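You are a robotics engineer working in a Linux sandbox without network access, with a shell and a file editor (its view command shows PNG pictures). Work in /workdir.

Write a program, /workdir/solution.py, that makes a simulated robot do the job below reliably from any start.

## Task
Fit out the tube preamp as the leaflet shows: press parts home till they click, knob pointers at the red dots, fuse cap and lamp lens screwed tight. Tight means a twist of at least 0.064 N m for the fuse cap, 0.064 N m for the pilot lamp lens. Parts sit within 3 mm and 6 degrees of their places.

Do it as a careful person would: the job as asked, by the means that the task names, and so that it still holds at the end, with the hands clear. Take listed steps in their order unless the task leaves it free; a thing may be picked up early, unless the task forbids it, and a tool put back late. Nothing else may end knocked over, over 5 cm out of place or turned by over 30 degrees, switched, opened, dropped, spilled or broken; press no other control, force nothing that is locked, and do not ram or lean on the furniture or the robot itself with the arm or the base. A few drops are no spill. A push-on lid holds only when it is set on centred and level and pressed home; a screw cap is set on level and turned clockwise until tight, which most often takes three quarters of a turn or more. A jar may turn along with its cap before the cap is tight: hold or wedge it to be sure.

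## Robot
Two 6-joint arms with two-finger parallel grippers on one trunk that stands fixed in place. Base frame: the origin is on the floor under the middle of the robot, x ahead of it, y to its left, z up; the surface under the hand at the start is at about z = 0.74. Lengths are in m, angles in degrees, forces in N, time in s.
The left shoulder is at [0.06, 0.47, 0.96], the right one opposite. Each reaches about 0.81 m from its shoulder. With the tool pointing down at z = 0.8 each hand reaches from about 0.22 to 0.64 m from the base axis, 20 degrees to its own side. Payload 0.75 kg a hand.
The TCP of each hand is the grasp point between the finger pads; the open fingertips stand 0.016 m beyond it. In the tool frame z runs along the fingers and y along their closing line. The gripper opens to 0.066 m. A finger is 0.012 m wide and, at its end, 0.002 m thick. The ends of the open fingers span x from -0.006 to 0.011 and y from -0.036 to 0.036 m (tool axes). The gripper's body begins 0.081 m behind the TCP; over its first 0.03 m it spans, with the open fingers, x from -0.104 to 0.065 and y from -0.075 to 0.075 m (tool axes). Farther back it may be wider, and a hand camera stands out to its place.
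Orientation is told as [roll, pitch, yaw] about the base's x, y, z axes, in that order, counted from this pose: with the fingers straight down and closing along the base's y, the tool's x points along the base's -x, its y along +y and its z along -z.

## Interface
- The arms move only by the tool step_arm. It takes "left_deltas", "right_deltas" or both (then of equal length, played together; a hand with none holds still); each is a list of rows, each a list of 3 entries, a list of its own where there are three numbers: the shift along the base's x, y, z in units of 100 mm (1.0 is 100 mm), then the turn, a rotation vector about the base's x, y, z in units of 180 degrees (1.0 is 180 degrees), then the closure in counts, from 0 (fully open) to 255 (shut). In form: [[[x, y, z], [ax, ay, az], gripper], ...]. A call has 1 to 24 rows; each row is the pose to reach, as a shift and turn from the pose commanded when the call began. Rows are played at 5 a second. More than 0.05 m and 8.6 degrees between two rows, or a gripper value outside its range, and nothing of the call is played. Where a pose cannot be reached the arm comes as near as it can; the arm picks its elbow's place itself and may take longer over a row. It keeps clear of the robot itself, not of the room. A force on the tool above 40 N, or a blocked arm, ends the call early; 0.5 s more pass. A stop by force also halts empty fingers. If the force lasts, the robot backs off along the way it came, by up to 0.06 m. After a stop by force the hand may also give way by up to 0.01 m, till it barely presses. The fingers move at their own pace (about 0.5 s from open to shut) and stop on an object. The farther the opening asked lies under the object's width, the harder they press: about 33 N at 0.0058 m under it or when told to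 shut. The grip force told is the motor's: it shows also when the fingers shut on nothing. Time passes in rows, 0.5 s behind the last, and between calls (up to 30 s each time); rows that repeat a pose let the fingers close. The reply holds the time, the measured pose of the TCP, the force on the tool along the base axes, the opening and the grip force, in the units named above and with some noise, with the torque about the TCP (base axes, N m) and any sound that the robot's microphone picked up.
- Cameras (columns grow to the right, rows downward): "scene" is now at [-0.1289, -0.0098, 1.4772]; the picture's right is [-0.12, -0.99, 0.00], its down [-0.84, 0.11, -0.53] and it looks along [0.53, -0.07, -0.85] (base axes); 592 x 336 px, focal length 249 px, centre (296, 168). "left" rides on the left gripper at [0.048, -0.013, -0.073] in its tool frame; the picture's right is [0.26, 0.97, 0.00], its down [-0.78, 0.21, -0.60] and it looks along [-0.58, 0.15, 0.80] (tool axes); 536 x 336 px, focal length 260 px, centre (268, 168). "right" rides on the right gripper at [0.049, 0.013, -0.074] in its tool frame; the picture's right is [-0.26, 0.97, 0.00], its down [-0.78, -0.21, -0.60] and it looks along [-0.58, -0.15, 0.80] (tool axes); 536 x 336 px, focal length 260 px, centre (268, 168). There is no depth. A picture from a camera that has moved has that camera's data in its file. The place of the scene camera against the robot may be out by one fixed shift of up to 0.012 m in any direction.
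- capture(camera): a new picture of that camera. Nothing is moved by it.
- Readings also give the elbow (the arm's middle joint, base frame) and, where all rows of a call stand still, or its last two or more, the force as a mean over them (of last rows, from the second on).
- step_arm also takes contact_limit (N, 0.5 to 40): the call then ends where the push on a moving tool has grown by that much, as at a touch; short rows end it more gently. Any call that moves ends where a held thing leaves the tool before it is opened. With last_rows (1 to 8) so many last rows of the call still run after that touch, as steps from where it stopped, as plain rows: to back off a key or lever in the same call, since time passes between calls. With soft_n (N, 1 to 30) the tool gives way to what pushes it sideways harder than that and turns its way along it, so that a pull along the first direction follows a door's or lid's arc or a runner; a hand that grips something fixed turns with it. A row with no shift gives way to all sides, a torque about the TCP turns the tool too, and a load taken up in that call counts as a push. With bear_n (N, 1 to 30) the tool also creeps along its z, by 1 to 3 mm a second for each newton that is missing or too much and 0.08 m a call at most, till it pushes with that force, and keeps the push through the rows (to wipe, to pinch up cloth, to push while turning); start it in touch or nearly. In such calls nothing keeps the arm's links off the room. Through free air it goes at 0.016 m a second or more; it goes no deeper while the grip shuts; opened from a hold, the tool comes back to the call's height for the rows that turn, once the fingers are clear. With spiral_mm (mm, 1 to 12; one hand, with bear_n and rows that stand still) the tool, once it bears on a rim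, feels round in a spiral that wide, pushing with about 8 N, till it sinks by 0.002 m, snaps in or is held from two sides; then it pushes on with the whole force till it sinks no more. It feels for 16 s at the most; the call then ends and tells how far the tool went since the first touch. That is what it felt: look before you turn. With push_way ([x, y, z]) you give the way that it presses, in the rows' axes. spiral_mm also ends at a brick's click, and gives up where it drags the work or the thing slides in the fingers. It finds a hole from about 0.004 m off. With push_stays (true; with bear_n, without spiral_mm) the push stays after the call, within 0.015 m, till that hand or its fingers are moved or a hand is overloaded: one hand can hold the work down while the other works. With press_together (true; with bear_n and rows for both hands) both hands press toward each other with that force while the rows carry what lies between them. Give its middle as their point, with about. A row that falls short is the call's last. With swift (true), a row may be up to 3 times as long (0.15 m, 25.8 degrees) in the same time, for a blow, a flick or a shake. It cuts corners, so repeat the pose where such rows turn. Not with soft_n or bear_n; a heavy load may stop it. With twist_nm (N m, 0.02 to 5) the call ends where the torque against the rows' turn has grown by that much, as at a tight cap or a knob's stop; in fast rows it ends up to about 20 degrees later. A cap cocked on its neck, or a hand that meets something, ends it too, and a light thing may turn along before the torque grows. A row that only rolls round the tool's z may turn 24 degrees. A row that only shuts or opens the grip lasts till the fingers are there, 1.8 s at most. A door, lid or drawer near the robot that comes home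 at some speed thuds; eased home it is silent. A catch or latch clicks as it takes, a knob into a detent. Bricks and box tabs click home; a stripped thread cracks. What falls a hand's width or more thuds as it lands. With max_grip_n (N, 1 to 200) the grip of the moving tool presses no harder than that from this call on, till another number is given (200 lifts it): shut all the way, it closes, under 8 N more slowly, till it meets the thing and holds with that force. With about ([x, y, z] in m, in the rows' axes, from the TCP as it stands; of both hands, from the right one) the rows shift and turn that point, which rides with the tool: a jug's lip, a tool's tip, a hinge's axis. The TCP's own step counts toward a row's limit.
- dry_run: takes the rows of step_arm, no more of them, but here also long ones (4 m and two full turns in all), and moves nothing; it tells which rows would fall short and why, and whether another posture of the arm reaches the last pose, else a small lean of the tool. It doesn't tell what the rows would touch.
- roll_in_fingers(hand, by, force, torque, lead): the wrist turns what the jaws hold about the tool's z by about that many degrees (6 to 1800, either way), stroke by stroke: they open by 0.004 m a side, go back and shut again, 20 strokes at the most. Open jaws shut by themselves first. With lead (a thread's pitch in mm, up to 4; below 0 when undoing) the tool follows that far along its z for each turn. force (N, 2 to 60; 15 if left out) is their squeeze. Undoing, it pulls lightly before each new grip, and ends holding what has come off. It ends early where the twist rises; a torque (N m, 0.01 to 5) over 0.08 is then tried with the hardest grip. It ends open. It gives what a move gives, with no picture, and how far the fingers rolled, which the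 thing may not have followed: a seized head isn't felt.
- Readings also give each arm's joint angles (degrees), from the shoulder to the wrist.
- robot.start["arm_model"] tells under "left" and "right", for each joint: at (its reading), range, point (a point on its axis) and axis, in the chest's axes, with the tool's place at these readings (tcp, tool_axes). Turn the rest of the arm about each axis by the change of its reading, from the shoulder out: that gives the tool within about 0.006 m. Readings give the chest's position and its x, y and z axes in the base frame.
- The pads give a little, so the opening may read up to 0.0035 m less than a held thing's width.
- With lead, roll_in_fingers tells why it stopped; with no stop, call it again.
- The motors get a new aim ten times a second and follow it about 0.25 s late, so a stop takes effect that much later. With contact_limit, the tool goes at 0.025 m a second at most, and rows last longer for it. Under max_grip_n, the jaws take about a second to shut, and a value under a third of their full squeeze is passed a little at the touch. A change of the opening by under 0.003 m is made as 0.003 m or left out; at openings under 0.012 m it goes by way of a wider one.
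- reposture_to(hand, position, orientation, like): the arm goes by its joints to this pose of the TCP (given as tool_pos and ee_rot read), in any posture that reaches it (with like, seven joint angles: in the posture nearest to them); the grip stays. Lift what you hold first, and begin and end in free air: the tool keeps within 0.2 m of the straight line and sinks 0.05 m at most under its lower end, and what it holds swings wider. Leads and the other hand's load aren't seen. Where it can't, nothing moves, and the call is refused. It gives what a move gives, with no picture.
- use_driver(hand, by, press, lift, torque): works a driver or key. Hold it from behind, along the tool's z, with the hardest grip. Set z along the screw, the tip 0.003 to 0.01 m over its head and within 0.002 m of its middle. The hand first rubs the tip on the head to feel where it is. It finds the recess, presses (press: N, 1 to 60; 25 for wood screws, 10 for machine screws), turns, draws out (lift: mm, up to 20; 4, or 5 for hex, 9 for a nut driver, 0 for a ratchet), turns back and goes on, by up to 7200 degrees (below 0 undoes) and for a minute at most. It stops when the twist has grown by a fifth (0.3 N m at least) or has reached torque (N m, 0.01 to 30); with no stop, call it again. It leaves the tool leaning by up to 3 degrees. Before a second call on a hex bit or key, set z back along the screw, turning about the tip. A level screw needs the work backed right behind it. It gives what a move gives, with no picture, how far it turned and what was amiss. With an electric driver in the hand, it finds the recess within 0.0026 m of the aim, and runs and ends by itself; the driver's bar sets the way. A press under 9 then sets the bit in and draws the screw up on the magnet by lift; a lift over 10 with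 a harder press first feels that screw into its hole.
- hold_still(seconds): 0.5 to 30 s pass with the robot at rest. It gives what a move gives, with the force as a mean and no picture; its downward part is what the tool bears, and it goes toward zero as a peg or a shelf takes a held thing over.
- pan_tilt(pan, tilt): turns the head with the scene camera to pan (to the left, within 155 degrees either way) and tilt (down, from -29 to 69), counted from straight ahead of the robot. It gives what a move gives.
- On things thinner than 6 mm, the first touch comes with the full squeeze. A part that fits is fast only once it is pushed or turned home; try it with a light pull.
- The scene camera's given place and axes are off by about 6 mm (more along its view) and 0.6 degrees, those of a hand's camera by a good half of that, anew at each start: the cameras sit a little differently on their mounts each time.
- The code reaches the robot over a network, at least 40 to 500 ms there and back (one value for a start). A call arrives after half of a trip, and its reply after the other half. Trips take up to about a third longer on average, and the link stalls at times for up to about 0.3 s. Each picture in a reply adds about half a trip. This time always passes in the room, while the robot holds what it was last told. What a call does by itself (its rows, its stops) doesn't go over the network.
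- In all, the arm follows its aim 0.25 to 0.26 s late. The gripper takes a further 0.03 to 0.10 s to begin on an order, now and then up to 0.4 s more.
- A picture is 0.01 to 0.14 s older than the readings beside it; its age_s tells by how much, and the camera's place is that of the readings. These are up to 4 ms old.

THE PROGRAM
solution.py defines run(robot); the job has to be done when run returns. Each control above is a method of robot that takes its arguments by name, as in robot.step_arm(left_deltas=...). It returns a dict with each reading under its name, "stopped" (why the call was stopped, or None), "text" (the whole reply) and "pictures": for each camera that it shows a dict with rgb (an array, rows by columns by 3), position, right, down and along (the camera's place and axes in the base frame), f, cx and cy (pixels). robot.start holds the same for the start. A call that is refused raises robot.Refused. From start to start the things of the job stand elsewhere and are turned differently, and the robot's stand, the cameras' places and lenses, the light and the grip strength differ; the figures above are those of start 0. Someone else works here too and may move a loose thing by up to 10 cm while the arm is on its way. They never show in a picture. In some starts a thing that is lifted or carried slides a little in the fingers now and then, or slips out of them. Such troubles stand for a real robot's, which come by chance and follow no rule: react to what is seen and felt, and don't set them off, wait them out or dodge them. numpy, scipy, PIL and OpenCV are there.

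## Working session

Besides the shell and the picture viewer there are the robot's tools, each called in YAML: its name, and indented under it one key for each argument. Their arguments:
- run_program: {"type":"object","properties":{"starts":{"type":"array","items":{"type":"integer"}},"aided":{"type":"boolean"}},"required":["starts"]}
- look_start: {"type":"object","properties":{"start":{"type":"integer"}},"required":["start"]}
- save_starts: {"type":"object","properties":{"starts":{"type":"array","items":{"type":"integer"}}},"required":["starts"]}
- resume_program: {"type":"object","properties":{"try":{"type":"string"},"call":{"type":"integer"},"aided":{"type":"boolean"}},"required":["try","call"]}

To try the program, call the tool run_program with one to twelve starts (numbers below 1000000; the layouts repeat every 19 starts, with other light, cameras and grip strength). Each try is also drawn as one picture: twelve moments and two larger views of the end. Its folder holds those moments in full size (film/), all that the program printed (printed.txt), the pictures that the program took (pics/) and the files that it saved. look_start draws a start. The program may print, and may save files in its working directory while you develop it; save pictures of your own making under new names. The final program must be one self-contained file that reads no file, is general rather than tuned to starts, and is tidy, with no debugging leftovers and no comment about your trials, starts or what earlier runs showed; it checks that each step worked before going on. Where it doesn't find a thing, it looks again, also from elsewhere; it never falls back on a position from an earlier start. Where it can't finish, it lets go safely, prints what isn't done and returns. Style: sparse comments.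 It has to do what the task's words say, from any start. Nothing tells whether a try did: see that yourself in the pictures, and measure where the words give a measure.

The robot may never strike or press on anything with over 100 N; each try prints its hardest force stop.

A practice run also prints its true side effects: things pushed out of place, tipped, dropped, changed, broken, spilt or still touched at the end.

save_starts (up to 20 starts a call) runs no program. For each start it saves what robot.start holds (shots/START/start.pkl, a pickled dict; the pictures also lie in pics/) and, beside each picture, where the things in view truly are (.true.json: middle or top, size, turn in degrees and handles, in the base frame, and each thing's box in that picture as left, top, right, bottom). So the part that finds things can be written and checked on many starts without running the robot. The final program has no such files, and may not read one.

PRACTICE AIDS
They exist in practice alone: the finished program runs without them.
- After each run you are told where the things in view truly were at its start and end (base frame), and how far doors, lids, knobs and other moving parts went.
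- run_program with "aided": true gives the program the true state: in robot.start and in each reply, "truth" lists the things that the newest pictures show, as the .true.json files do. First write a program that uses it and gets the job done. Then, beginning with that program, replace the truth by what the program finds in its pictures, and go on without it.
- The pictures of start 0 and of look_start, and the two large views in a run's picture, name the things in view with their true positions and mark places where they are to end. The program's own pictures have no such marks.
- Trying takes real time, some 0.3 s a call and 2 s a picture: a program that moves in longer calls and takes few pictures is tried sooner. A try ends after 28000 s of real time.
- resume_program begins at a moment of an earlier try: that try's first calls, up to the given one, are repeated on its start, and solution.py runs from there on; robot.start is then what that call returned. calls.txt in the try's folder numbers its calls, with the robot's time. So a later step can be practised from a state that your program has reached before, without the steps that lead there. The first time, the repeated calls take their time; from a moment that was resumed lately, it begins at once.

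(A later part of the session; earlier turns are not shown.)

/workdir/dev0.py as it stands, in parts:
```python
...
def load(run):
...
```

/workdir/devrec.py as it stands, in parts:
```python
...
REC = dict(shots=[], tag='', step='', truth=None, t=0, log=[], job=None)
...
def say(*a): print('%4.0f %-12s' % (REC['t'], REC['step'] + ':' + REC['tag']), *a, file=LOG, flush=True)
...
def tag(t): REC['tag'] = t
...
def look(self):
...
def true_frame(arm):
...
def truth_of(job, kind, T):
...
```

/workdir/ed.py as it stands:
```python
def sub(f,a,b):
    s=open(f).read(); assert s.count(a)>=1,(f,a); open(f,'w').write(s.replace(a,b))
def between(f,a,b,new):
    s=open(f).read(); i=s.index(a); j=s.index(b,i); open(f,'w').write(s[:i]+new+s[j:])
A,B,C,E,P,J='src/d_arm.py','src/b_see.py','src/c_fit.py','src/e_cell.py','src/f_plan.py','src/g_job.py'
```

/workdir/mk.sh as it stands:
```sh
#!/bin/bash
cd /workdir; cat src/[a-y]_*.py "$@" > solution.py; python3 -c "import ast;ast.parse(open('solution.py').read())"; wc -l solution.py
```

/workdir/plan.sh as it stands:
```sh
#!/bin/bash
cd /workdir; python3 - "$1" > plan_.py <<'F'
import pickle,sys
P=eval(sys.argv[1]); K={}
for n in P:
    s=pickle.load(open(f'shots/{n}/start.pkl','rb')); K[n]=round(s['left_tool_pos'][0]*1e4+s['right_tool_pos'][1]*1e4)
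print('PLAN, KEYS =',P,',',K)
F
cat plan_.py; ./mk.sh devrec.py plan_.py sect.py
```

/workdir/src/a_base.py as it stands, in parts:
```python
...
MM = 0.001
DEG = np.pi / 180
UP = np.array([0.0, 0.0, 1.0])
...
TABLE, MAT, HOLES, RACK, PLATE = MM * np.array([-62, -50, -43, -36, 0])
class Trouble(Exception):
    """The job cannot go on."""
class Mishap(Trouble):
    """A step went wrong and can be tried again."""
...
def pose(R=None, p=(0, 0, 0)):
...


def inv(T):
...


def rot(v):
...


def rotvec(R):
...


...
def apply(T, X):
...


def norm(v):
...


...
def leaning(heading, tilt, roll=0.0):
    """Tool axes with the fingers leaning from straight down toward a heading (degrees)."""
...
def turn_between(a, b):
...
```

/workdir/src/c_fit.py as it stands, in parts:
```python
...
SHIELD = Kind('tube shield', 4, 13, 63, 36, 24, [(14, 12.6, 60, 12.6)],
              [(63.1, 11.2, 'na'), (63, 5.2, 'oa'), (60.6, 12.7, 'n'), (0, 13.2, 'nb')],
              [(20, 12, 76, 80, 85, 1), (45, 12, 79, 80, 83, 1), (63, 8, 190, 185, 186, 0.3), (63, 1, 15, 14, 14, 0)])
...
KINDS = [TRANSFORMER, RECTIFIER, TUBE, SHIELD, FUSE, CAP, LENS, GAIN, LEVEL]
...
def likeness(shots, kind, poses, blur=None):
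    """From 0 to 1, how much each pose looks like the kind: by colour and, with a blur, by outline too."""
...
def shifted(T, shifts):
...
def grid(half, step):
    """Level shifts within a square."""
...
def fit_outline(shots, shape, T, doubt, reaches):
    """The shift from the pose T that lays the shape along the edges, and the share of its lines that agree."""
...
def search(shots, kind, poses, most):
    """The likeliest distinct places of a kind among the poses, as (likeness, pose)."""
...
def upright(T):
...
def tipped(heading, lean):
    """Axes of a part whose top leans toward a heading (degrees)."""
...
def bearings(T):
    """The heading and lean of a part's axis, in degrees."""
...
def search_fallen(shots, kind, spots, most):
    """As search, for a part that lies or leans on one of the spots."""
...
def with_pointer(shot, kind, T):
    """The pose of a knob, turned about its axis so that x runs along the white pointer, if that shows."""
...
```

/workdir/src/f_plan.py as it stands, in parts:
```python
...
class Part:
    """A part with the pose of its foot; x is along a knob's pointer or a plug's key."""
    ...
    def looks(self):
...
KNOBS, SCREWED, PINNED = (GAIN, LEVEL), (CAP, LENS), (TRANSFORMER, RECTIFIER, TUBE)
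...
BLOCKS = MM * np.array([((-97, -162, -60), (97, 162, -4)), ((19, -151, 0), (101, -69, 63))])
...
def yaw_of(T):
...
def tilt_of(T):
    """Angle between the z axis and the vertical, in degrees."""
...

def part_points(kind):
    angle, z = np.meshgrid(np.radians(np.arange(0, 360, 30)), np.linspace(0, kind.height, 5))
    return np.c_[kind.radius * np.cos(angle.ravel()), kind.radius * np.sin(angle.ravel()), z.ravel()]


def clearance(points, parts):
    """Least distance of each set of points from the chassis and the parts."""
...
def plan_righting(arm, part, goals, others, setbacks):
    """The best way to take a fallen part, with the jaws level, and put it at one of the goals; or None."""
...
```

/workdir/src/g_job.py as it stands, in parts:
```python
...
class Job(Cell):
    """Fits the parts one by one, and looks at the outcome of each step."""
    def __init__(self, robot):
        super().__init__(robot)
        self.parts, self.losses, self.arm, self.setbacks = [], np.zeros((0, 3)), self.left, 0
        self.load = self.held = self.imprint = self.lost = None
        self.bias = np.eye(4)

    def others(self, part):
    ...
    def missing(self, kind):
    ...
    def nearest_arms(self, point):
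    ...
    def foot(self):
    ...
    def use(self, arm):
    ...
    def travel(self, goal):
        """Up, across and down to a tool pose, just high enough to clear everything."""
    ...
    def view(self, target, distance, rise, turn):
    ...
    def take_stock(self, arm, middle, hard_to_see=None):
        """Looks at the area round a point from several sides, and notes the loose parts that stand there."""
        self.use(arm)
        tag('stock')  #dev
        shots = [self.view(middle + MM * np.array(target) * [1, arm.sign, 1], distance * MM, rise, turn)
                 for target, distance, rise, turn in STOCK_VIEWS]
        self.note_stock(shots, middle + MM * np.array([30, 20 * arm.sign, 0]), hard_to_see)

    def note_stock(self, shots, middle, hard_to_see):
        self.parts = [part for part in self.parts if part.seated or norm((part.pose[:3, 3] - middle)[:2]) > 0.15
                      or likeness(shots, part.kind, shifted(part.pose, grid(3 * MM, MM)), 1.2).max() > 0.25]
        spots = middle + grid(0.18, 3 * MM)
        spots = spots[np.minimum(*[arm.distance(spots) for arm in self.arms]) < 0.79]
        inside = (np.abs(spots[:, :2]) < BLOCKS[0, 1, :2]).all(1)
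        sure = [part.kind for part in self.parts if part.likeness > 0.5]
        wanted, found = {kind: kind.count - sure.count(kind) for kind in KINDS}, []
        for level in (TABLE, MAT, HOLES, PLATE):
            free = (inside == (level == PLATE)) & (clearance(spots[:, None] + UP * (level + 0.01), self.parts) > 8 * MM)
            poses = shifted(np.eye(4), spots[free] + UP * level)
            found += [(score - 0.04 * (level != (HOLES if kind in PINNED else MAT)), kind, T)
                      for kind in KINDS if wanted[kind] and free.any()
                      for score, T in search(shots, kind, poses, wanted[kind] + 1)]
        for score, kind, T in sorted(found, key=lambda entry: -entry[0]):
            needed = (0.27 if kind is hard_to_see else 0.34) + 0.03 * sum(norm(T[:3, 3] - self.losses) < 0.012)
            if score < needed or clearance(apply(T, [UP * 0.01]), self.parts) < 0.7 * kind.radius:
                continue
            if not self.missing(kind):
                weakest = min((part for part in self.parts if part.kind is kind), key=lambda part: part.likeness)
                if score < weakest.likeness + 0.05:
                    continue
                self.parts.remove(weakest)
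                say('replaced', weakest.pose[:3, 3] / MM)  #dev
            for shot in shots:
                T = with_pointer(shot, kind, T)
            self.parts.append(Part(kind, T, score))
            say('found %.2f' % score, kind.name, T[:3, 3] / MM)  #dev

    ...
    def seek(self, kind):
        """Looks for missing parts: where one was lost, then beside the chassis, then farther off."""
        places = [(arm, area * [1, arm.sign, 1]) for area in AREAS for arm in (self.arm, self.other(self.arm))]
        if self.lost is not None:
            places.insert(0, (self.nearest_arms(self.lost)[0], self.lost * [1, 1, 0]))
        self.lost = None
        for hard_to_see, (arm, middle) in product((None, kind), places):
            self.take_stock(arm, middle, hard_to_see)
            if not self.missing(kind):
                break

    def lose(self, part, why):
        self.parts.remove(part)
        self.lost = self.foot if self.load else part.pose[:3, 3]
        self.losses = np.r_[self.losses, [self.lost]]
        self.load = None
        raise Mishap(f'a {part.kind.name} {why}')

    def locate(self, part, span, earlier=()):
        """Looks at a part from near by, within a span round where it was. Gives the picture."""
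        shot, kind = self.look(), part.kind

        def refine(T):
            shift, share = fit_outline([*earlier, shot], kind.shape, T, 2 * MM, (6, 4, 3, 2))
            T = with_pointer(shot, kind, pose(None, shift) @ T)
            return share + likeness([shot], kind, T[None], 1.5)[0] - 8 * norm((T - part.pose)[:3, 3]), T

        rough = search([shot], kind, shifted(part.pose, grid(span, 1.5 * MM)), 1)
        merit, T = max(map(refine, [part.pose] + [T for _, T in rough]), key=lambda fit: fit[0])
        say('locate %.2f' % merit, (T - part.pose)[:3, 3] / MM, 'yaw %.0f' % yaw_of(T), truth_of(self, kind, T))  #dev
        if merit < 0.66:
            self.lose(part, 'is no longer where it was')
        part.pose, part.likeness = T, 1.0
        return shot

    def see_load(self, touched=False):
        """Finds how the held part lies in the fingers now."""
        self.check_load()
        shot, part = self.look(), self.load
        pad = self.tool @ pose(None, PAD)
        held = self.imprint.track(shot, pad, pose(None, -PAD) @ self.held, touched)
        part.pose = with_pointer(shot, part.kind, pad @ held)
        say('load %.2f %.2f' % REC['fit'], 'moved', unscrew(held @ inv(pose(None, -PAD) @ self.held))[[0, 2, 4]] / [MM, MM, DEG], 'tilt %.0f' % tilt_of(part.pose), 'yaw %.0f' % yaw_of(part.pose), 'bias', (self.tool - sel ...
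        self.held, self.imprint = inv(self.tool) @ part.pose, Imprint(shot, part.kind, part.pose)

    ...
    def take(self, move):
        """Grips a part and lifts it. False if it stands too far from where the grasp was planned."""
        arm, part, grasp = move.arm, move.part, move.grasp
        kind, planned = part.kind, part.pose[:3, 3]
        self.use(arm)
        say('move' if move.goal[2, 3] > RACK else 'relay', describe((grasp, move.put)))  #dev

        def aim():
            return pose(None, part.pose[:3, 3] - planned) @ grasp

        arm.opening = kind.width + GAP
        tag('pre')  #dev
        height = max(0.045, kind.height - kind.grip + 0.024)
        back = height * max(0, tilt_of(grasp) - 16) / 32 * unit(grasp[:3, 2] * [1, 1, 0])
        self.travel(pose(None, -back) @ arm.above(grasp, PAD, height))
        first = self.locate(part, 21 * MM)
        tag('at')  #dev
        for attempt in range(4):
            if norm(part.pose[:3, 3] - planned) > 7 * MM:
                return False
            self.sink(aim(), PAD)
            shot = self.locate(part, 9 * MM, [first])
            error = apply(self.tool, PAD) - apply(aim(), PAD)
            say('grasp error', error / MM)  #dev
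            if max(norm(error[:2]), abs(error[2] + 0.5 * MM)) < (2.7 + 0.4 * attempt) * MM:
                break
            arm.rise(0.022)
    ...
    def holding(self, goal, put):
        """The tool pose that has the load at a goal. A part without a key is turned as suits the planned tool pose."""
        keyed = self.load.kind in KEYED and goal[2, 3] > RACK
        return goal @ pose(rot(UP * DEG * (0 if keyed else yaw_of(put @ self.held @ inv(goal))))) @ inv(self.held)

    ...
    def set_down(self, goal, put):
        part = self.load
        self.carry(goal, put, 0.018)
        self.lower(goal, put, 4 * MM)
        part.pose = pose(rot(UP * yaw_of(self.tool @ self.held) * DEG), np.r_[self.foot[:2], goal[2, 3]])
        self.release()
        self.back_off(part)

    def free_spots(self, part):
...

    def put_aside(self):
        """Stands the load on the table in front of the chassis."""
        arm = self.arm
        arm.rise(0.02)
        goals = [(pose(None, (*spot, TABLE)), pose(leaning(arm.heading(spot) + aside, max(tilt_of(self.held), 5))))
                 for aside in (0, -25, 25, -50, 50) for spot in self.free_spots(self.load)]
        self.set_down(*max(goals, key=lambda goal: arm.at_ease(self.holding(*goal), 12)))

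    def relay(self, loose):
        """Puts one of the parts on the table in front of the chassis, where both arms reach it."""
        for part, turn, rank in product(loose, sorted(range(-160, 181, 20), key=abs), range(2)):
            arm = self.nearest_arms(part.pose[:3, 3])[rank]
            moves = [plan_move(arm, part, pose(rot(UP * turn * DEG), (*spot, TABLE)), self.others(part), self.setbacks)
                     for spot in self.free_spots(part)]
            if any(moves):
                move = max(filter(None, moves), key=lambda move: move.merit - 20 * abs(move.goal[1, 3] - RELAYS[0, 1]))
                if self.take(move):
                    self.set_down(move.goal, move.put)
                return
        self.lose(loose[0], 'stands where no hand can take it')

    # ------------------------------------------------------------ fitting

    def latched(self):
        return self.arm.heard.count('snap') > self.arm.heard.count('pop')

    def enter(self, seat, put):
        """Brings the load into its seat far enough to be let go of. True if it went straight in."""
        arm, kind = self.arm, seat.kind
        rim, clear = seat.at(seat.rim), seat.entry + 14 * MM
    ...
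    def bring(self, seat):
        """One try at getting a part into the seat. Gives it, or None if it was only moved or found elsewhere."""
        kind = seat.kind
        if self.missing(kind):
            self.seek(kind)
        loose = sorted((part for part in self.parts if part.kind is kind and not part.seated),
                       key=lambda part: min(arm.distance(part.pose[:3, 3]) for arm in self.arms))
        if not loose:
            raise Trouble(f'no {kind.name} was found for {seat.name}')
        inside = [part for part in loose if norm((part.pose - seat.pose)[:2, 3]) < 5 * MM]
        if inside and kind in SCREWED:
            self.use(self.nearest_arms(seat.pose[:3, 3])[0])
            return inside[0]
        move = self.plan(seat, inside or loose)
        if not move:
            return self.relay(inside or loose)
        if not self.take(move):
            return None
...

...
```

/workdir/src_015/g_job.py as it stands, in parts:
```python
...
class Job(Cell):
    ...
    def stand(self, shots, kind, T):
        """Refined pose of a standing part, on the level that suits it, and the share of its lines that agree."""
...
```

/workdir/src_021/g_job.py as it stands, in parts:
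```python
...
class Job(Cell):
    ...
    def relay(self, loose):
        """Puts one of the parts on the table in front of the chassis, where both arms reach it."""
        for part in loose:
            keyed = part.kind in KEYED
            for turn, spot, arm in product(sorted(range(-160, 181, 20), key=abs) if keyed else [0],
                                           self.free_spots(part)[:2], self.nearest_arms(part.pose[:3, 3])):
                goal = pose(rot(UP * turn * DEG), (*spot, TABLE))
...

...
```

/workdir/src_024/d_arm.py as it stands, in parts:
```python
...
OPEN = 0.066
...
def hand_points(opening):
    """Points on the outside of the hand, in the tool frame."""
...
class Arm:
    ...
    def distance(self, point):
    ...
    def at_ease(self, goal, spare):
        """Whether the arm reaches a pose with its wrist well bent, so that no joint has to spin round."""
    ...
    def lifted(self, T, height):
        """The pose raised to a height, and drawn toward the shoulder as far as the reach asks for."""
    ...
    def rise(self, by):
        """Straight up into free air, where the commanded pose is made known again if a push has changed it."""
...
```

```bash
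cd /workdir && python3 - <<'F'
from ed import *
sub(J,'''        self.load = self.held = self.imprint = self.lost = None
        self.bias = np.eye(4)
''','''        self.load = self.held = self.imprint = self.lost = None
        self.bias, self.dropped = np.eye(4), False
''')
sub(J,'''        self.note_stock(shots, middle + MM * np.array([30, 20 * arm.sign, 0]), hard_to_see)

''','''        self.note_stock(shots, middle + MM * np.array([30, 20 * arm.sign, 0]), hard_to_see)
        return shots

    def free_ground(self, spots, level):
        """Those of the spots where a loose part could be at that level, within reach."""
        spots = spots[np.minimum(*[arm.distance(spots) for arm in self.arms]) < 0.79] + UP * level
        spots = spots[(np.abs(spots[:, :2]) < BLOCKS[0, 1, :2]).all(1) == (level == PLATE)]
        return spots[clearance(spots[:, None] + UP * 0.01, self.parts) > 8 * MM] if len(spots) else spots

''')
between(J,'''    def note_stock(''','''        for score, kind, T in sorted(found''','''    def note_stock(self, shots, middle, hard_to_see):
        self.parts = [part for part in self.parts if part.seated or norm((part.pose[:3, 3] - middle)[:2]) > 0.15
                      or likeness(shots, part.looks, shifted(part.pose, grid(3 * MM, MM)), 1.2).max() > 0.25]
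        sure = [part.kind for part in self.parts if part.likeness > 0.5]
        wanted, found = {kind: kind.count - sure.count(kind) for kind in KINDS}, []
        for level in (TABLE, MAT, HOLES, PLATE):
            poses = shifted(np.eye(4), self.free_ground(middle + grid(0.18, 3 * MM), level))
            found += [(score - 0.04 * (level != (HOLES if kind in PINNED else MAT)), kind, T)
                      for kind in KINDS if wanted[kind] and len(poses)
                      for score, T in search(shots, kind, poses, wanted[kind] + 1)]
''')
between(J,'''        for hard_to_see, (arm, middle) in product((None, kind), places):''','''    def lose(''','''        for hard_to_see, (arm, middle) in product((None, kind), places):
            known = list(self.parts)
            shots = self.take_stock(arm, middle, hard_to_see)
            if self.dropped or (hard_to_see and self.missing(kind)):
                self.seek_fallen(kind, shots, middle, known)
            if not self.missing(kind):
                break

    def seek_fallen(self, kind, shots, middle, known):
        """Goes near to whatever could be a part that has fallen, even if it seemed to stand."""
        places = [part.pose for part in self.parts if part.kind is kind and part not in known]
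        self.parts = [part for part in self.parts if part.kind is not kind or part in known]
        spots = np.concatenate([self.free_ground(middle + grid(0.15, 6 * MM), z) for z in (TABLE, MAT, RACK, PLATE)])
        places += [T for score, T in search_fallen(shots, kind, spots, 8) if score > 0.3]
        places = oracle(self, kind, places)  #dev
        seen = []
        for point in (apply(T, UP * kind.height / 2) for T in places):
            new = all(norm(point - other) > 0.025 for other in seen) and clearance(point[None], self.parts) > 4 * MM
            if new and self.missing(kind) and len(seen) < 5:
                seen.append(point)
                self.examine(kind, point)

    def examine(self, kind, point):
        """Looks at a point from near by, and notes the part that stands or lies there."""
        self.use(self.nearest_arms(point)[0])
        tag('examine')  #dev
        shots = [self.view(point, 0.18, rise, turn) for rise, turn in ((70, 0), (55, 55), (55, -55))]
        spots = point * [1, 1, 0] + grid(0.024, 3 * MM)
        spots = np.concatenate([spots + UP * level for level in (TABLE, MAT, HOLES, RACK, PLATE)
                                if abs(level - point[2]) < kind.height + 0.01])
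        standing = [(score + 0.04, T) for score, T in search(shots, kind, shifted(np.eye(4), spots), 1)]
        score, T = max(standing + search_fallen(shots, kind, spots, 2), key=lambda entry: entry[0])
        say('examined %.2f' % score, [round(s, 2) for s, _ in standing], apply(T, UP * kind.height / 2) / MM, 'h%.0f l%.0f' % bearings(T), truth_of(self, kind, T))  #dev
        if score > 0.38 and clearance(apply(T, [UP * kind.height / 2]), self.parts) > 4 * MM:
            T = pose(None, T[:3, 3]) if upright(T) else T
            self.parts.append(Part(kind, with_pointer(shots[0], kind, T), score))

''')
sub(J,'''        self.load = None
        raise Mishap(f'a {part.kind.name} {why}')''','''        self.dropped, self.load = self.dropped or bool(self.load), None
        raise Mishap(f'the {part.kind.name} {why}')''')
sub(J,'''        shot, kind = self.look(), part.kind

        def refine(T):
            shift, share = fit_outline([*earlier, shot], kind.shape, T, 2 * MM, (6, 4, 3, 2))
            T = with_pointer(shot, kind, pose(None, shift) @ T)
            return share + likeness([shot], kind, T[None], 1.5)[0] - 8 * norm((T - part.pose)[:3, 3]), T

        rough = search([shot], kind, shifted''','''        shot, kind, looks = self.look(), part.kind, part.looks

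        def refine(T):
            shift, share = fit_outline([*earlier, shot], looks.shape, T, 2 * MM, (6, 4, 3, 2))
            T = with_pointer(shot, kind, pose(None, shift) @ T)
            return share + likeness([shot], looks, T[None], 1.5)[0] - 8 * norm((T - part.pose)[:3, 3]), T

        rough = search([shot], looks, shifted''')
sub(J,"        if merit < 0.66:","        if merit < (0.66 if upright(T) else 0.5):")
sub(J,"        kind, planned = part.kind, part.pose[:3, 3]\n","        kind, planned = part.kind, part.pose\n")
sub(J,"            return pose(None, part.pose[:3, 3] - planned) @ grasp","            return pose(None, (part.pose - planned)[:3, 3]) @ grasp")
sub(J,"            if norm(part.pose[:3, 3] - planned) > 7 * MM:","            if norm((part.pose - planned)[:3, 3]) > 7 * MM or norm(rotvec(part.pose @ inv(planned))) > 20 * DEG:")
sub(J,"yaw_of(put @ self.held @ inv(goal))","yaw_of(inv(goal) @ put @ self.held)")
sub(J,'''        part.pose = pose(rot(UP * yaw_of(self.tool @ self.held) * DEG), np.r_[self.foot[:2], goal[2, 3]])
''','''        R = (self.tool @ self.held)[:3, :3]
        part.pose = pose(turn_between(R[:, 2], goal[:3, 2]) @ R, np.r_[self.foot[:2], goal[2, 3]])
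''')
between(J,'''    def put_aside(self):''','''    def relay(''','''    def put_aside(self):
        """Puts the load on the table in front of the chassis, standing if the grip allows it."""
        arm, kind, lean = self.arm, self.load.kind, tilt_of(self.held)
        arm.rise(0.02)
        goals = []
        for aside, spot in product((0, -25, 25, -50, 50), self.free_spots(self.load)):
            heading = arm.heading(spot) + aside
            if lean < 55:
                goals.append((pose(None, (*spot, TABLE)), pose(leaning(heading, max(lean, 5)))))
            else:
                goals += [(lying(kind, spot, heading + turn), pose(leaning(heading, 0))) for turn in (0, 180)]
        self.set_down(*max(goals, key=lambda goal: arm.at_ease(self.holding(*goal), 12)))

    def stand_up(self, part):
        """Stands a fallen part in front of the chassis. If it lies badly for that, it is first laid down there."""
        spots = [(spot, self.nearest_arms(np.r_[spot, TABLE])[0]) for spot in self.free_spots(part)]
        standing = [pose(rot(UP * turn * DEG), (*spot, TABLE)) for spot, _ in spots for turn in range(0, 360, 20)]
        across = [lying(part.kind, spot, arm.heading(spot) - 95 * arm.sign) for spot, arm in spots]
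        for goals, arm in product((standing, across), self.nearest_arms(part.pose[:3, 3])):
            move = plan_righting(arm, part, goals, self.others(part), self.setbacks)
            if move:
                if self.take(move):
                    self.set_down(move.goal, move.put)
                    if upright(part.pose):
                        part.pose = pose(None, part.pose[:3, 3])
                return
        self.lose(part, 'lies where no hand can take it')

''')
sub(P,'''def part_points(kind):''','''def lying(kind, spot, heading):
    return pose(tipped(heading, 90), (*spot, TABLE + kind.radius)) @ inv(kind.middle)


def part_points(kind):''')
sub(J,'''        inside = [part for part in loose if norm(''','''        for part in loose:
            if not upright(part.pose):
                return self.stand_up(part)
        inside = [part for part in loose if norm(''')
F
cat >> devrec.py <<'F'
def oracle(job, kind, places):
    W = true_frame(job.arm); true = []
    for t in REC['truth'] or []:
        if kind.name.split()[-1][:4] in t['name'].replace('rectifier tube', 'rectifier').replace('fuse cap', 'cap') and ('shield' in t['name']) == (kind is SHIELD) and t['tilt'] > 8:
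            true.append(apply(inv(W), t['centre'])); say('TRUE', t['name'], true[-1] / MM, 'tilt', t['tilt'])
    say('places', ' '.join('%s%s' % ((apply(T, UP * kind.height / 2) / MM).round().astype(int), '*' * any(norm(apply(T, UP * kind.height / 2) - c) < .015 for c in true)) for T in places))
    return places + [pose(None, c - UP * kind.height / 2) for c in true]
F
cat tf.py fake.py | head -120
```

```text
import fake,sys,numpy as np,os
from sf import PL
os.makedirs('/tmp/tf',exist_ok=True); src=open('solution.py').read(); os.chdir('/tmp/tf')
G={}; exec(compile(src,'solution.py','exec'),G); pose=G['pose']
NM=dict(zip('xfmr rect tube shield fuse cap lens gain level'.split(),G['KINDS']))
CH=eval(sys.argv[1]) if len(sys.argv)>1 else (.535,.05)
def survey(s):
    for a in s.arms:
        a.chassis=s.rough=pose(None,(*CH,.802)); a.reset(s.rest_pose(a))
    s.parts=[G['Part'](NM[n],pose(None,np.array(p)/1000),1) for n in NM for p in PL[n]]
J=G['Job']; J.survey=survey; G['dump']=lambda:0; J.note_stock=lambda *a:0
J.look=lambda s:None; J.locate=lambda s,p,span,e=():0; G['Imprint']=lambda *a:None; G['PLAN']={2:list(range(18))}; G['KEYS']={2:0}
def see(s,t=0): s.load.pose=s.tool@s.held; return s.load.pose
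J.see_load=see
def insp(s,p,seat): p.pose=seat.pose; return np.eye(4)
J.inspect=insp
def bear(a,f): a.line(G['raised'](a.tool,-.011)); a.astray=True
def push(a,f,p): a.heard+='snap'; return False
G['Arm'].bear=bear; G['Arm'].push=push
sh=J.shut
def shut(s,p,f):
    r.least=p.kind.width; return sh(s,p,f)
J.shut=shut
r=fake.make(G,2); n=[0]; r.least=.02
st=r.step_arm
def step_arm(**k):
    o=st(**k)
    for x in('left','right'): o[x+'_torque']=np.array([0,0,.2])
    return o
r.step_arm=step_arm
G['run'](r); print(r.t,r.n)
g=fake.gaps(G,r); print('gap',g.min())
"""kinematic stand-in for the robot: checks row limits and runs the motion code offline"""
import pickle,numpy as np
def make(G,k=2):
    class Fake:
        class Refused(Exception): pass
        def __init__(s):
            s.start=pickle.load(open(f'/workdir/shots/{k}/start.pkl','rb')); s.K={x:G['Chain'](s.start,x) for x in('left','right')}
            s.q={x:s.K[x].zero.copy() for x in s.K}; s.w={x:.066 for x in s.K}; s.t=0; s.n=0; s.trace=[]; s.m={x:s.q[x].copy() for x in s.K}
        def settle(s,x): s.m[x]=np.clip(s.m[x],s.q[x]-G["SAG"]-G["PLAY"],s.q[x]-G["SAG"]+G["PLAY"])
        def reply(s):
            r=dict(time_s=s.t,text='',stopped=None); s.n+=1
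            for x in s.K:
                s.settle(x); q=s.m[x]; T=s.K[x].forward(q)
                r.update({x+'_tool_pos':T[:3,3],x+'_ee_rot':G['Rotation'].from_matrix(T[:3,:3]@G['TOOL_DOWN']).as_euler('xyz',degrees=True),x+'_joint angles':np.degrees(np.insert(q,2,0)),x+'_width':s.w[x],x+'_contact_force':[0,0,0],x+'_torque':[0,0,0]})
            return r
        def step_arm(s,left_deltas=None,right_deltas=None,**kw):
            for x,rows in(('left',left_deltas),('right',right_deltas)):
                if not rows: continue
                assert len(rows)<=24
                T0=P=s.K[x].forward(s.q[x])
                for d,a,g in rows:
                    T=G['pose'](G['rot'](np.array(a)*np.pi)@T0[:3,:3],T0[:3,3]+np.array(d)/10)
                    assert np.linalg.norm((T-P)[:3,3])<.05 and np.linalg.norm(G['rotvec'](T@G['inv'](P)))<np.radians(8.6) and 0<=g<=255
                    s.q[x]=s.K[x].inverse(T,s.q[x],False); s.settle(x); P=T; s.w[x]=max(s.least,.066*(1-g/255)); s.trace.append((dict(s.q),dict(s.w)))
                s.t+=.2*len(rows)+.7
            return s.reply()
        def reposture_to(s,hand,position,orientation,like):
            s.q[hand]=np.radians(like)[[0,1,3,4,5,6]]; s.t+=3; return s.reply()
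        def roll_in_fingers(s,**k): return s.reply()
        def capture(s,camera): return s.start
    return Fake()
def hand(G,w):
    F=G['FINGER'].reshape(-1,3); P=[(F+[0,w/2,0])*[1,s,1] for s in(-1,1)]
    P.append([(x,y,z) for x in np.linspace(-.03,.065,5) for y in np.linspace(-.075,.075,7) for z in (-.081,-.111)])
    P.append([(x,y,z) for x in np.linspace(-.104,-.03,4) for y in (-.03,0,.03) for z in (-.081,-.111)])
    return np.vstack(P)
def gaps(G,r):
    o=[]
    for q,w in r.trace:
        A,B=[G['apply'](r.K[x].forward(q[x]+np.radians([0,1.1,.5,0,.1,0])),hand(G,w[x])) for x in('left','right')]
        o.append(np.linalg.norm(A[:,None]-B[None],axis=2).min())
    return np.array(o)
```

```bash
cd /workdir && python3 - <<'F'
from ed import *
between(J,'''    def view(self''','''    def take_stock(''','''    def view(self, target, distance, rise, turn):
        """Looks at a point, from farther off than asked where the hand would have no room."""
        arm, hand = self.arm, hand_points(OPEN)
        heading = arm.heading(target) + turn
        R = leaning(heading, 57 - rise)
        for away in distance + np.arange(0, 0.15, 0.015):
            goal = arm.lifted(pose(R, target - away * leaning(heading, 90 - rise)[:, 2] - R @ arm.mount[:3, 3]), 0)
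            if clearance(apply(goal, hand), self.parts) > 12 * MM:
                break
        arm.opening = OPEN
        self.travel(goal)
        return self.look()

''')
F
./plan.sh "{2:[0]}" && python3 tf.py | tail -5
./plan.sh "{1:[('fit',0,.3),('fit',3,.3),('fit',7,.3),('fit',14,.3)], 3:[('fit',0,.4),('fit',3,.2),('fit',7,.3),('fit',11,.3)], 5:[('fit',0,.2),('fit',3,.4),('fit',16,.6),('fit',17,.3)], 7:[('fit',2,.5),3,('fit',7,.3),('fit',17,.6)], 9:[('fit',2,.3),('fit',3,.3),('fit',12,.4),('fit',14,.4)], 13:[('fit',0,.2),('fit',3,.3),('fit',11,.4),('fit',13,.4)]}"
```

```text
PLAN, KEYS = {2: [0]} , {2: 4059}
1915 solution.py
end at 712 s
712.3999999999988 294
gap 0.12239729705131881
PLAN, KEYS = {1: [('fit', 0, 0.3), ('fit', 3, 0.3), ('fit', 7, 0.3), ('fit', 14, 0.3)], 3: [('fit', 0, 0.4), ('fit', 3, 0.2), ('fit', 7, 0.3), ('fit', 11, 0.3)], 5: [('fit', 0, 0.2), ('fit', 3, 0.4), ('fit', 16, 0.6), ('fit', 17, 0.3)], 7: [('fit', 2, 0.5), 3, ('fit', 7, 0.3), ('fit', 17, 0.6)], 9: [('fit', 2, 0.3), ('fit', 3, 0.3), ('fit', 12, 0.4), ('fit', 14, 0.4)], 13: [('fit', 0, 0.2), ('fit', 3, 0.3), ('fit', 11, 0.4), ('fit', 13, 0.4)]} , {1: 3222, 3: 2880, 5: 3649, 7: -3871, 9: 2711, 13: -2436}
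1915 solution.py
```

```bash
cd /workdir && cat >> devrec.py <<'F'
_stock, _fit = Job.take_stock, Job.fit
def take_stock(self, *a):
    REC['stocks'] = REC.get('stocks', 0) + 1
    if REC['stocks'] > REC.get('most', 99): raise Trouble('dev: too many stock takings')
    return _stock(self, *a)
def fit(self, seat):
    REC['stocks'] = 0; REC['most'] = 4 if 'drop' in REC else 99
    return _fit(self, seat)
Job.take_stock, Job.fit = take_stock, fit
F
./mk.sh devrec.py plan_.py sect.py; rm -rf src_025; cp -r src src_025
```

```text
1924 solution.py
```

run_program:
  starts: [1,3,5,7,9,13]
  aided: true

```text
start 1: the program ran to its end; ended at 796 s after 314 calls; force stops 0; side effects: w input0 on the floor; picture: runs/025_start1/film.png
truly, at the start (base frame, m): preamp chassis middle [0.525, 0.053, 0.808], turned -90.0 degrees; small vacuum tube middle [0.487, 0.354, 0.788], turned -90.0 degrees; tube shield middle [0.674, -0.162, 0.783], turned -90.0 degrees; small vacuum tube middle [0.486, 0.289, 0.788], turned -90.0 degrees; tube shield middle [0.674, -0.222, 0.783], turned -90.0 degrees; small vacuum tube middle [0.547, 0.353, 0.788], turned -90.0 degrees; tube shield middle [0.612, -0.162, 0.783], turned -90.0 degrees; small vacuum tube middle [0.546, 0.288, 0.788], turned -90.0 degrees; tube shield middle [0.612, -0.222, 0.783], turned -90.0 degrees; input transformer middle [0.617, 0.358, 0.788], turned -90.0 degrees; input transformer middle [0.616, 0.283, 0.788], turned -90.0 degrees; large rectifier tube middle [0.679, 0.321, 0.8], turned -90.0 degrees; gain knob middle [0.539, -0.162, 0.761], turned -90.0 degrees; level knob middle [0.539, -0.222, 0.761], turned -90.0 degrees; gain knob middle [0.474, -0.161, 0.761], turned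 -90.0 degrees; level knob middle [0.474, -0.221, 0.761], turned -90.0 degrees
truly, at the end (base frame, m): preamp chassis middle [0.525, 0.053, 0.808], turned -90.0 degrees; ceramic fuse middle [0.473, -0.281, 0.768], turned -90.0 degrees; small vacuum tube middle [0.504, 0.322, 0.795], turned -91.0 degrees; tube shield middle [0.674, -0.162, 0.783], turned -90.0 degrees; small vacuum tube middle [0.527, 0.031, 0.832], turned -90.0 degrees; tube shield middle [0.674, -0.222, 0.783], turned -90.0 degrees; small vacuum tube middle [0.547, 0.353, 0.788], turned -90.0 degrees; tube shield middle [0.612, -0.162, 0.783], turned -90.0 degrees; small vacuum tube middle [0.546, 0.288, 0.788], turned -90.0 degrees; tube shield middle [0.554, -0.207, 0.78], turned -71.0 degrees; input transformer middle [0.616, 0.283, 0.788], turned -90.0 degrees; large rectifier tube middle [0.68, 0.32, 0.8], turned -91.0 degrees; gain knob middle [0.539, -0.162, 0.761], turned -90.0 degrees; level knob middle [0.539, -0.222, 0.761], turned -90.0 degrees; gain knob middle [0.464, 0.182, 0.814], turned -90.0 degrees; level knob middle [0.474, -0.221, 0.761], turned -90.0 degrees
INPUT 2: the input transformer has left the fingers
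INPUT 2: the arm met something on its way
INPUT 2: the arm met something on its way
INPUT 2: the arm met something on its way
INPUT 2: the arm met something on its way
GAVE UP dev: too many stock takings
V4: the small tube has left the fingers
V4: the tube shield has left the fingers
V4: the tube shield lies where no hand can take it
V4: the tube shield lies where no hand can take it
V4: the tube shield lies where no hand can take it
V4: the tube shield lies where no hand can take it
GAVE UP dev: too many stock takings
GAIN 1: the gain knob has left the fingers
end at 795 s

start 3: the program ran to its end; ended at 1168 s after 472 calls; force stops 2, the hardest at 40 N; side effects: none; picture: runs/025_start3/film.png
truly, at the start (base frame, m): preamp chassis middle [0.539, 0.056, 0.808], turned -88.0 degrees; small vacuum tube middle [0.489, 0.354, 0.788], turned -88.0 degrees; tube shield middle [0.697, -0.154, 0.783], turned -88.0 degrees; small vacuum tube middle [0.491, 0.289, 0.788], turned -88.0 degrees; tube shield middle [0.699, -0.214, 0.783], turned -88.0 degrees; small vacuum tube middle [0.549, 0.356, 0.788], turned -88.0 degrees; tube shield middle [0.635, -0.156, 0.783], turned -88.0 degrees; small vacuum tube middle [0.551, 0.291, 0.788], turned -88.0 degrees; tube shield middle [0.637, -0.216, 0.783], turned -88.0 degrees; input transformer middle [0.618, 0.364, 0.788], turned -88.0 degrees; input transformer middle [0.621, 0.289, 0.788], turned -88.0 degrees; large rectifier tube middle [0.683, 0.329, 0.8], turned -88.0 degrees; gain knob middle [0.562, -0.158, 0.761], turned -88.0 degrees; level knob middle [0.564, -0.218, 0.761], turned -88.0 degrees; gain knob middle [0.497, -0.161, 0.761], turned -88.0 degrees; level knob middle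 [0.499, -0.221, 0.761], turned -88.0 degrees
truly, at the end (base frame, m): preamp chassis middle [0.539, 0.056, 0.808], turned -88.0 degrees; tube shield middle [0.697, -0.154, 0.783], turned -88.0 degrees; small vacuum tube middle [0.491, 0.289, 0.788], turned -88.0 degrees; tube shield middle [0.699, -0.214, 0.783], turned -88.0 degrees; tube shield middle [0.635, -0.156, 0.783], turned -88.0 degrees; tube shield middle [0.601, 0.005, 0.815], turned 69.0 degrees; input transformer middle [0.599, 0.108, 0.833], turned -89.0 degrees; input transformer middle [0.621, 0.289, 0.788], turned -88.0 degrees; large rectifier tube middle [0.683, 0.329, 0.8], turned -88.0 degrees; gain knob middle [0.562, -0.158, 0.761], turned -88.0 degrees; level knob middle [0.564, -0.218, 0.761], turned -88.0 degrees; gain knob middle [0.497, -0.161, 0.761], turned -88.0 degrees; level knob middle [0.499, -0.221, 0.761], turned -88.0 degrees; fuse cap middle [0.566, -0.278, 0.764], turned -88.0 degrees; tube preamp work board middle [0.584, 0.058, 0.753], turned -88.0 degrees
INPUT 2: the input transformer has left the fingers
V4: the small tube has left the fingers
GAVE UP dev: too many stock takings
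V4: the tube shield has left the fingers
V4: the tube shield has not stayed in its seat
V4: the arm met something on its way
V4: the tube shield has not stayed in its seat
V4: the tube shield lies where no hand can take it
V4: the tube shield lies where no hand can take it
GAVE UP dev: too many stock takings
FUSE: the fuse has left the fingers
FUSE: the arm met something on its way
end at 1167 s

start 5: the program ran to its end; ended at 968 s after 387 calls; force stops 0; side effects: w input0 on the floor; picture: runs/025_start5/film.png
truly, at the start (base frame, m): preamp chassis middle [0.529, 0.05, 0.808], turned -90.0 degrees; small vacuum tube middle [0.489, 0.35, 0.788], turned -90.0 degrees; tube shield middle [0.679, -0.165, 0.783], turned -90.0 degrees; small vacuum tube middle [0.489, 0.285, 0.788], turned -90.0 degrees; tube shield middle [0.679, -0.225, 0.783], turned -90.0 degrees; small vacuum tube middle [0.549, 0.35, 0.788], turned -90.0 degrees; tube shield middle [0.617, -0.165, 0.783], turned -90.0 degrees; small vacuum tube middle [0.549, 0.285, 0.788], turned -90.0 degrees; tube shield middle [0.617, -0.225, 0.783], turned -90.0 degrees; input transformer middle [0.619, 0.355, 0.788], turned -90.0 degrees; input transformer middle [0.619, 0.28, 0.788], turned -90.0 degrees; large rectifier tube middle [0.682, 0.318, 0.8], turned -90.0 degrees; gain knob middle [0.544, -0.165, 0.761], turned -90.0 degrees; level knob middle [0.544, -0.225, 0.761], turned -90.0 degrees; gain knob middle [0.479, -0.165, 0.761], turned -90.0 degrees; level knob middle [0.479, -0.225, 0.761], turned -90.0 degrees
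truly, at the end (base frame, m): preamp chassis middle [0.529, 0.05, 0.808], turned -90.0 degrees; ceramic fuse middle [0.479, -0.285, 0.768], turned -90.0 degrees; small vacuum tube middle [0.537, 0.266, 0.795], turned -91.0 degrees; tube shield middle [0.679, -0.165, 0.783], turned -90.0 degrees; small vacuum tube middle [0.489, 0.285, 0.788], turned -90.0 degrees; tube shield middle [0.679, -0.225, 0.783], turned -90.0 degrees; small vacuum tube middle [0.549, 0.35, 0.788], turned -90.0 degrees; tube shield middle [0.617, -0.165, 0.783], turned -90.0 degrees; small vacuum tube middle [0.549, 0.285, 0.788], turned -90.0 degrees; tube shield middle [0.617, -0.225, 0.783], turned -90.0 degrees; input transformer middle [0.619, 0.28, 0.788], turned -90.0 degrees; large rectifier tube middle [0.683, 0.317, 0.8], turned -91.0 degrees; gain knob middle [0.467, 0.07, 0.814], turned -90.0 degrees; level knob middle [0.544, -0.225, 0.761], turned -90.0 degrees; gain knob middle [0.495, -0.027, 0.811], turned -95.0 degrees; level knob middle [0.467, 0.02, 0.814], turned -91.0 degrees
INPUT 2: the input transformer has left the fingers
INPUT 2: need at least one array to concatenate
INPUT 2: need at least one array to concatenate
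INPUT 2: need at least one array to concatenate
INPUT 2: need at least one array to concatenate
GAVE UP dev: too many stock takings
V4: the small tube has left the fingers
GAVE UP dev: too many stock takings
GAIN 2: the gain knob has left the fingers
LEVEL 2: the level knob has left the fingers
end at 968 s

start 7: the program ran to its end; ended at 763 s after 327 calls; force stops 0; side effects: none; picture: runs/025_start7/film.png
truly, at the start (base frame, m): preamp chassis middle [0.529, 0.05, 0.808], turned -90.0 degrees; small vacuum tube middle [0.489, 0.35, 0.788], turned -90.0 degrees; tube shield middle [0.679, -0.165, 0.783], turned -90.0 degrees; small vacuum tube middle [0.489, 0.285, 0.788], turned -90.0 degrees; tube shield middle [0.679, -0.225, 0.783], turned -90.0 degrees; small vacuum tube middle [0.549, 0.35, 0.788], turned -90.0 degrees; tube shield middle [0.617, -0.165, 0.783], turned -90.0 degrees; small vacuum tube middle [0.549, 0.285, 0.788], turned -90.0 degrees; tube shield middle [0.617, -0.225, 0.783], turned -90.0 degrees; input transformer middle [0.619, 0.355, 0.788], turned -90.0 degrees; input transformer middle [0.619, 0.28, 0.788], turned -90.0 degrees; large rectifier tube middle [0.682, 0.318, 0.8], turned -90.0 degrees; gain knob middle [0.544, -0.165, 0.761], turned -90.0 degrees; level knob middle [0.544, -0.225, 0.761], turned -90.0 degrees; gain knob middle [0.479, -0.165, 0.761], turned -90.0 degrees; level knob middle [0.479, -0.225, 0.761], turned -90.0 degrees
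truly, at the end (base frame, m): preamp chassis middle [0.529, 0.05, 0.808], turned -90.0 degrees; ceramic fuse middle [0.479, -0.285, 0.768], turned -90.0 degrees; small vacuum tube middle [0.531, 0.028, 0.832], turned -90.0 degrees; tube shield middle [0.679, -0.165, 0.783], turned -90.0 degrees; small vacuum tube middle [0.489, 0.285, 0.788], turned -90.0 degrees; tube shield middle [0.679, -0.225, 0.783], turned -90.0 degrees; small vacuum tube middle [0.549, 0.35, 0.788], turned -89.0 degrees; tube shield middle [0.617, -0.165, 0.783], turned -90.0 degrees; small vacuum tube middle [0.549, 0.285, 0.788], turned -90.0 degrees; tube shield middle [0.531, 0.028, 0.834], turned -89.0 degrees; input transformer middle [0.619, 0.355, 0.788], turned -90.0 degrees; input transformer middle [0.619, 0.281, 0.788], turned -90.0 degrees; large rectifier tube middle [0.64, 0.227, 0.776], turned -115.0 degrees; gain knob middle [0.544, -0.165, 0.761], turned -90.0 degrees; level knob middle [0.467, 0.02, 0.814], turned -92.0 degrees; gain knob middle [0.479, -0.165, 0.761], turned -90.0 degrees
RECTIFIER: the rectifier has left the fingers
GAVE UP dev: too many stock takings
V4: the tube shield has left the fingers
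LEVEL 2: the level knob has left the fingers
end at 763 s

start 9: the program ran to its end; ended at 706 s after 333 calls; force stops 0; side effects: none; picture: runs/025_start9/film.png
truly, at the start (base frame, m): preamp chassis middle [0.528, 0.061, 0.808], turned -92.0 degrees; small vacuum tube middle [0.499, 0.363, 0.788], turned -92.0 degrees; tube shield middle [0.67, -0.159, 0.783], turned -92.0 degrees; small vacuum tube middle [0.497, 0.298, 0.788], turned -92.0 degrees; tube shield middle [0.667, -0.219, 0.783], turned -92.0 degrees; small vacuum tube middle [0.559, 0.36, 0.788], turned -92.0 degrees; tube shield middle [0.608, -0.157, 0.783], turned -92.0 degrees; small vacuum tube middle [0.556, 0.295, 0.788], turned -92.0 degrees; tube shield middle [0.605, -0.217, 0.783], turned -92.0 degrees; input transformer middle [0.629, 0.363, 0.788], turned -92.0 degrees; input transformer middle [0.626, 0.288, 0.788], turned -92.0 degrees; large rectifier tube middle [0.691, 0.323, 0.8], turned -92.0 degrees; gain knob middle [0.535, -0.154, 0.761], turned -92.0 degrees; level knob middle [0.532, -0.214, 0.761], turned -92.0 degrees; gain knob middle [0.47, -0.152, 0.761], turned -92.0 degrees; level knob middle [0.467, -0.212, 0.761], turned -92.0 degrees
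truly, at the end (base frame, m): preamp chassis middle [0.528, 0.062, 0.808], turned -92.0 degrees; ceramic fuse middle [0.466, -0.271, 0.768], turned -92.0 degrees; small vacuum tube middle [0.513, 0.334, 0.795], turned -93.0 degrees; tube shield middle [0.67, -0.159, 0.783], turned -92.0 degrees; small vacuum tube middle [0.53, 0.04, 0.832], turned -92.0 degrees; tube shield middle [0.668, -0.219, 0.783], turned -92.0 degrees; tube shield middle [0.608, -0.156, 0.783], turned -92.0 degrees; small vacuum tube middle [0.557, 0.296, 0.788], turned -92.0 degrees; tube shield middle [0.607, -0.216, 0.783], turned -93.0 degrees; input transformer middle [0.63, 0.363, 0.788], turned -92.0 degrees; input transformer middle [0.627, 0.288, 0.788], turned -92.0 degrees; large rectifier tube middle [0.589, 0.038, 0.844], turned -93.0 degrees; gain knob middle [0.535, -0.154, 0.761], turned -92.0 degrees; level knob middle [0.533, -0.214, 0.761], turned -92.0 degrees; gain knob middle [0.335, -0.068, 0.749], turned -90.0 degrees; level knob middle [0.468, -0.211, 0.761], turned -92.0 degrees
RECTIFIER: the rectifier has left the fingers
V4: the small tube has left the fingers
POWER: the lamp lens has left the fingers
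GAIN 1: the gain knob has left the fingers
GAIN 1: the gain knob is no longer where it was
GAIN 1: the gain knob is no longer where it was
GAIN 1: the gain knob is no longer where it was
GAIN 1: the gain knob is no longer where it was
GAVE UP dev: too many stock takings
end at 706 s

start 13: the program ran to its end; ended at 805 s after 326 calls; force stops 0; side effects: none; picture: runs/025_start13/film.png
truly, at the start (base frame, m): preamp chassis middle [0.529, 0.05, 0.808], turned -90.0 degrees; small vacuum tube middle [0.489, 0.35, 0.788], turned -90.0 degrees; tube shield middle [0.679, -0.165, 0.783], turned -90.0 degrees; small vacuum tube middle [0.489, 0.285, 0.788], turned -90.0 degrees; tube shield middle [0.679, -0.225, 0.783], turned -90.0 degrees; small vacuum tube middle [0.549, 0.35, 0.788], turned -90.0 degrees; tube shield middle [0.617, -0.165, 0.783], turned -90.0 degrees; small vacuum tube middle [0.549, 0.285, 0.788], turned -90.0 degrees; tube shield middle [0.617, -0.225, 0.783], turned -90.0 degrees; input transformer middle [0.619, 0.355, 0.788], turned -90.0 degrees; input transformer middle [0.619, 0.28, 0.788], turned -90.0 degrees; large rectifier tube middle [0.682, 0.318, 0.8], turned -90.0 degrees; gain knob middle [0.544, -0.165, 0.761], turned -90.0 degrees; level knob middle [0.544, -0.225, 0.761], turned -90.0 degrees; gain knob middle [0.479, -0.165, 0.761], turned -90.0 degrees; level knob middle [0.479, -0.225, 0.761], turned -90.0 degrees
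truly, at the end (base frame, m): preamp chassis middle [0.529, 0.05, 0.808], turned -90.0 degrees; small vacuum tube middle [0.507, 0.319, 0.795], turned -90.0 degrees; tube shield middle [0.679, -0.165, 0.783], turned -90.0 degrees; small vacuum tube middle [0.531, 0.028, 0.832], turned -90.0 degrees; tube shield middle [0.679, -0.225, 0.783], turned -90.0 degrees; small vacuum tube middle [0.549, 0.35, 0.788], turned -90.0 degrees; tube shield middle [0.617, -0.165, 0.783], turned -90.0 degrees; small vacuum tube middle [0.549, 0.285, 0.788], turned -90.0 degrees; tube shield middle [0.617, -0.225, 0.783], turned -90.0 degrees; input transformer middle [0.352, 0.094, 0.769], turned 125.0 degrees; input transformer middle [0.591, 0.1, 0.833], turned -89.0 degrees; large rectifier tube middle [0.682, 0.318, 0.8], turned -90.0 degrees; gain knob middle [0.544, -0.165, 0.761], turned -90.0 degrees; level knob middle [0.544, -0.225, 0.761], turned -90.0 degrees; gain knob middle [0.479, -0.165, 0.761], turned -90.0 degrees; level knob middle [0.479, -0.225, 0.761], turned -90.0 degrees
INPUT 2: the input transformer has left the fingers
INPUT 2: the arm met something on its way
V4: the small tube has left the fingers
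FUSE: the fuse has left the fingers
FUSE: the fuse cap has left the fingers
end at 804 s
```

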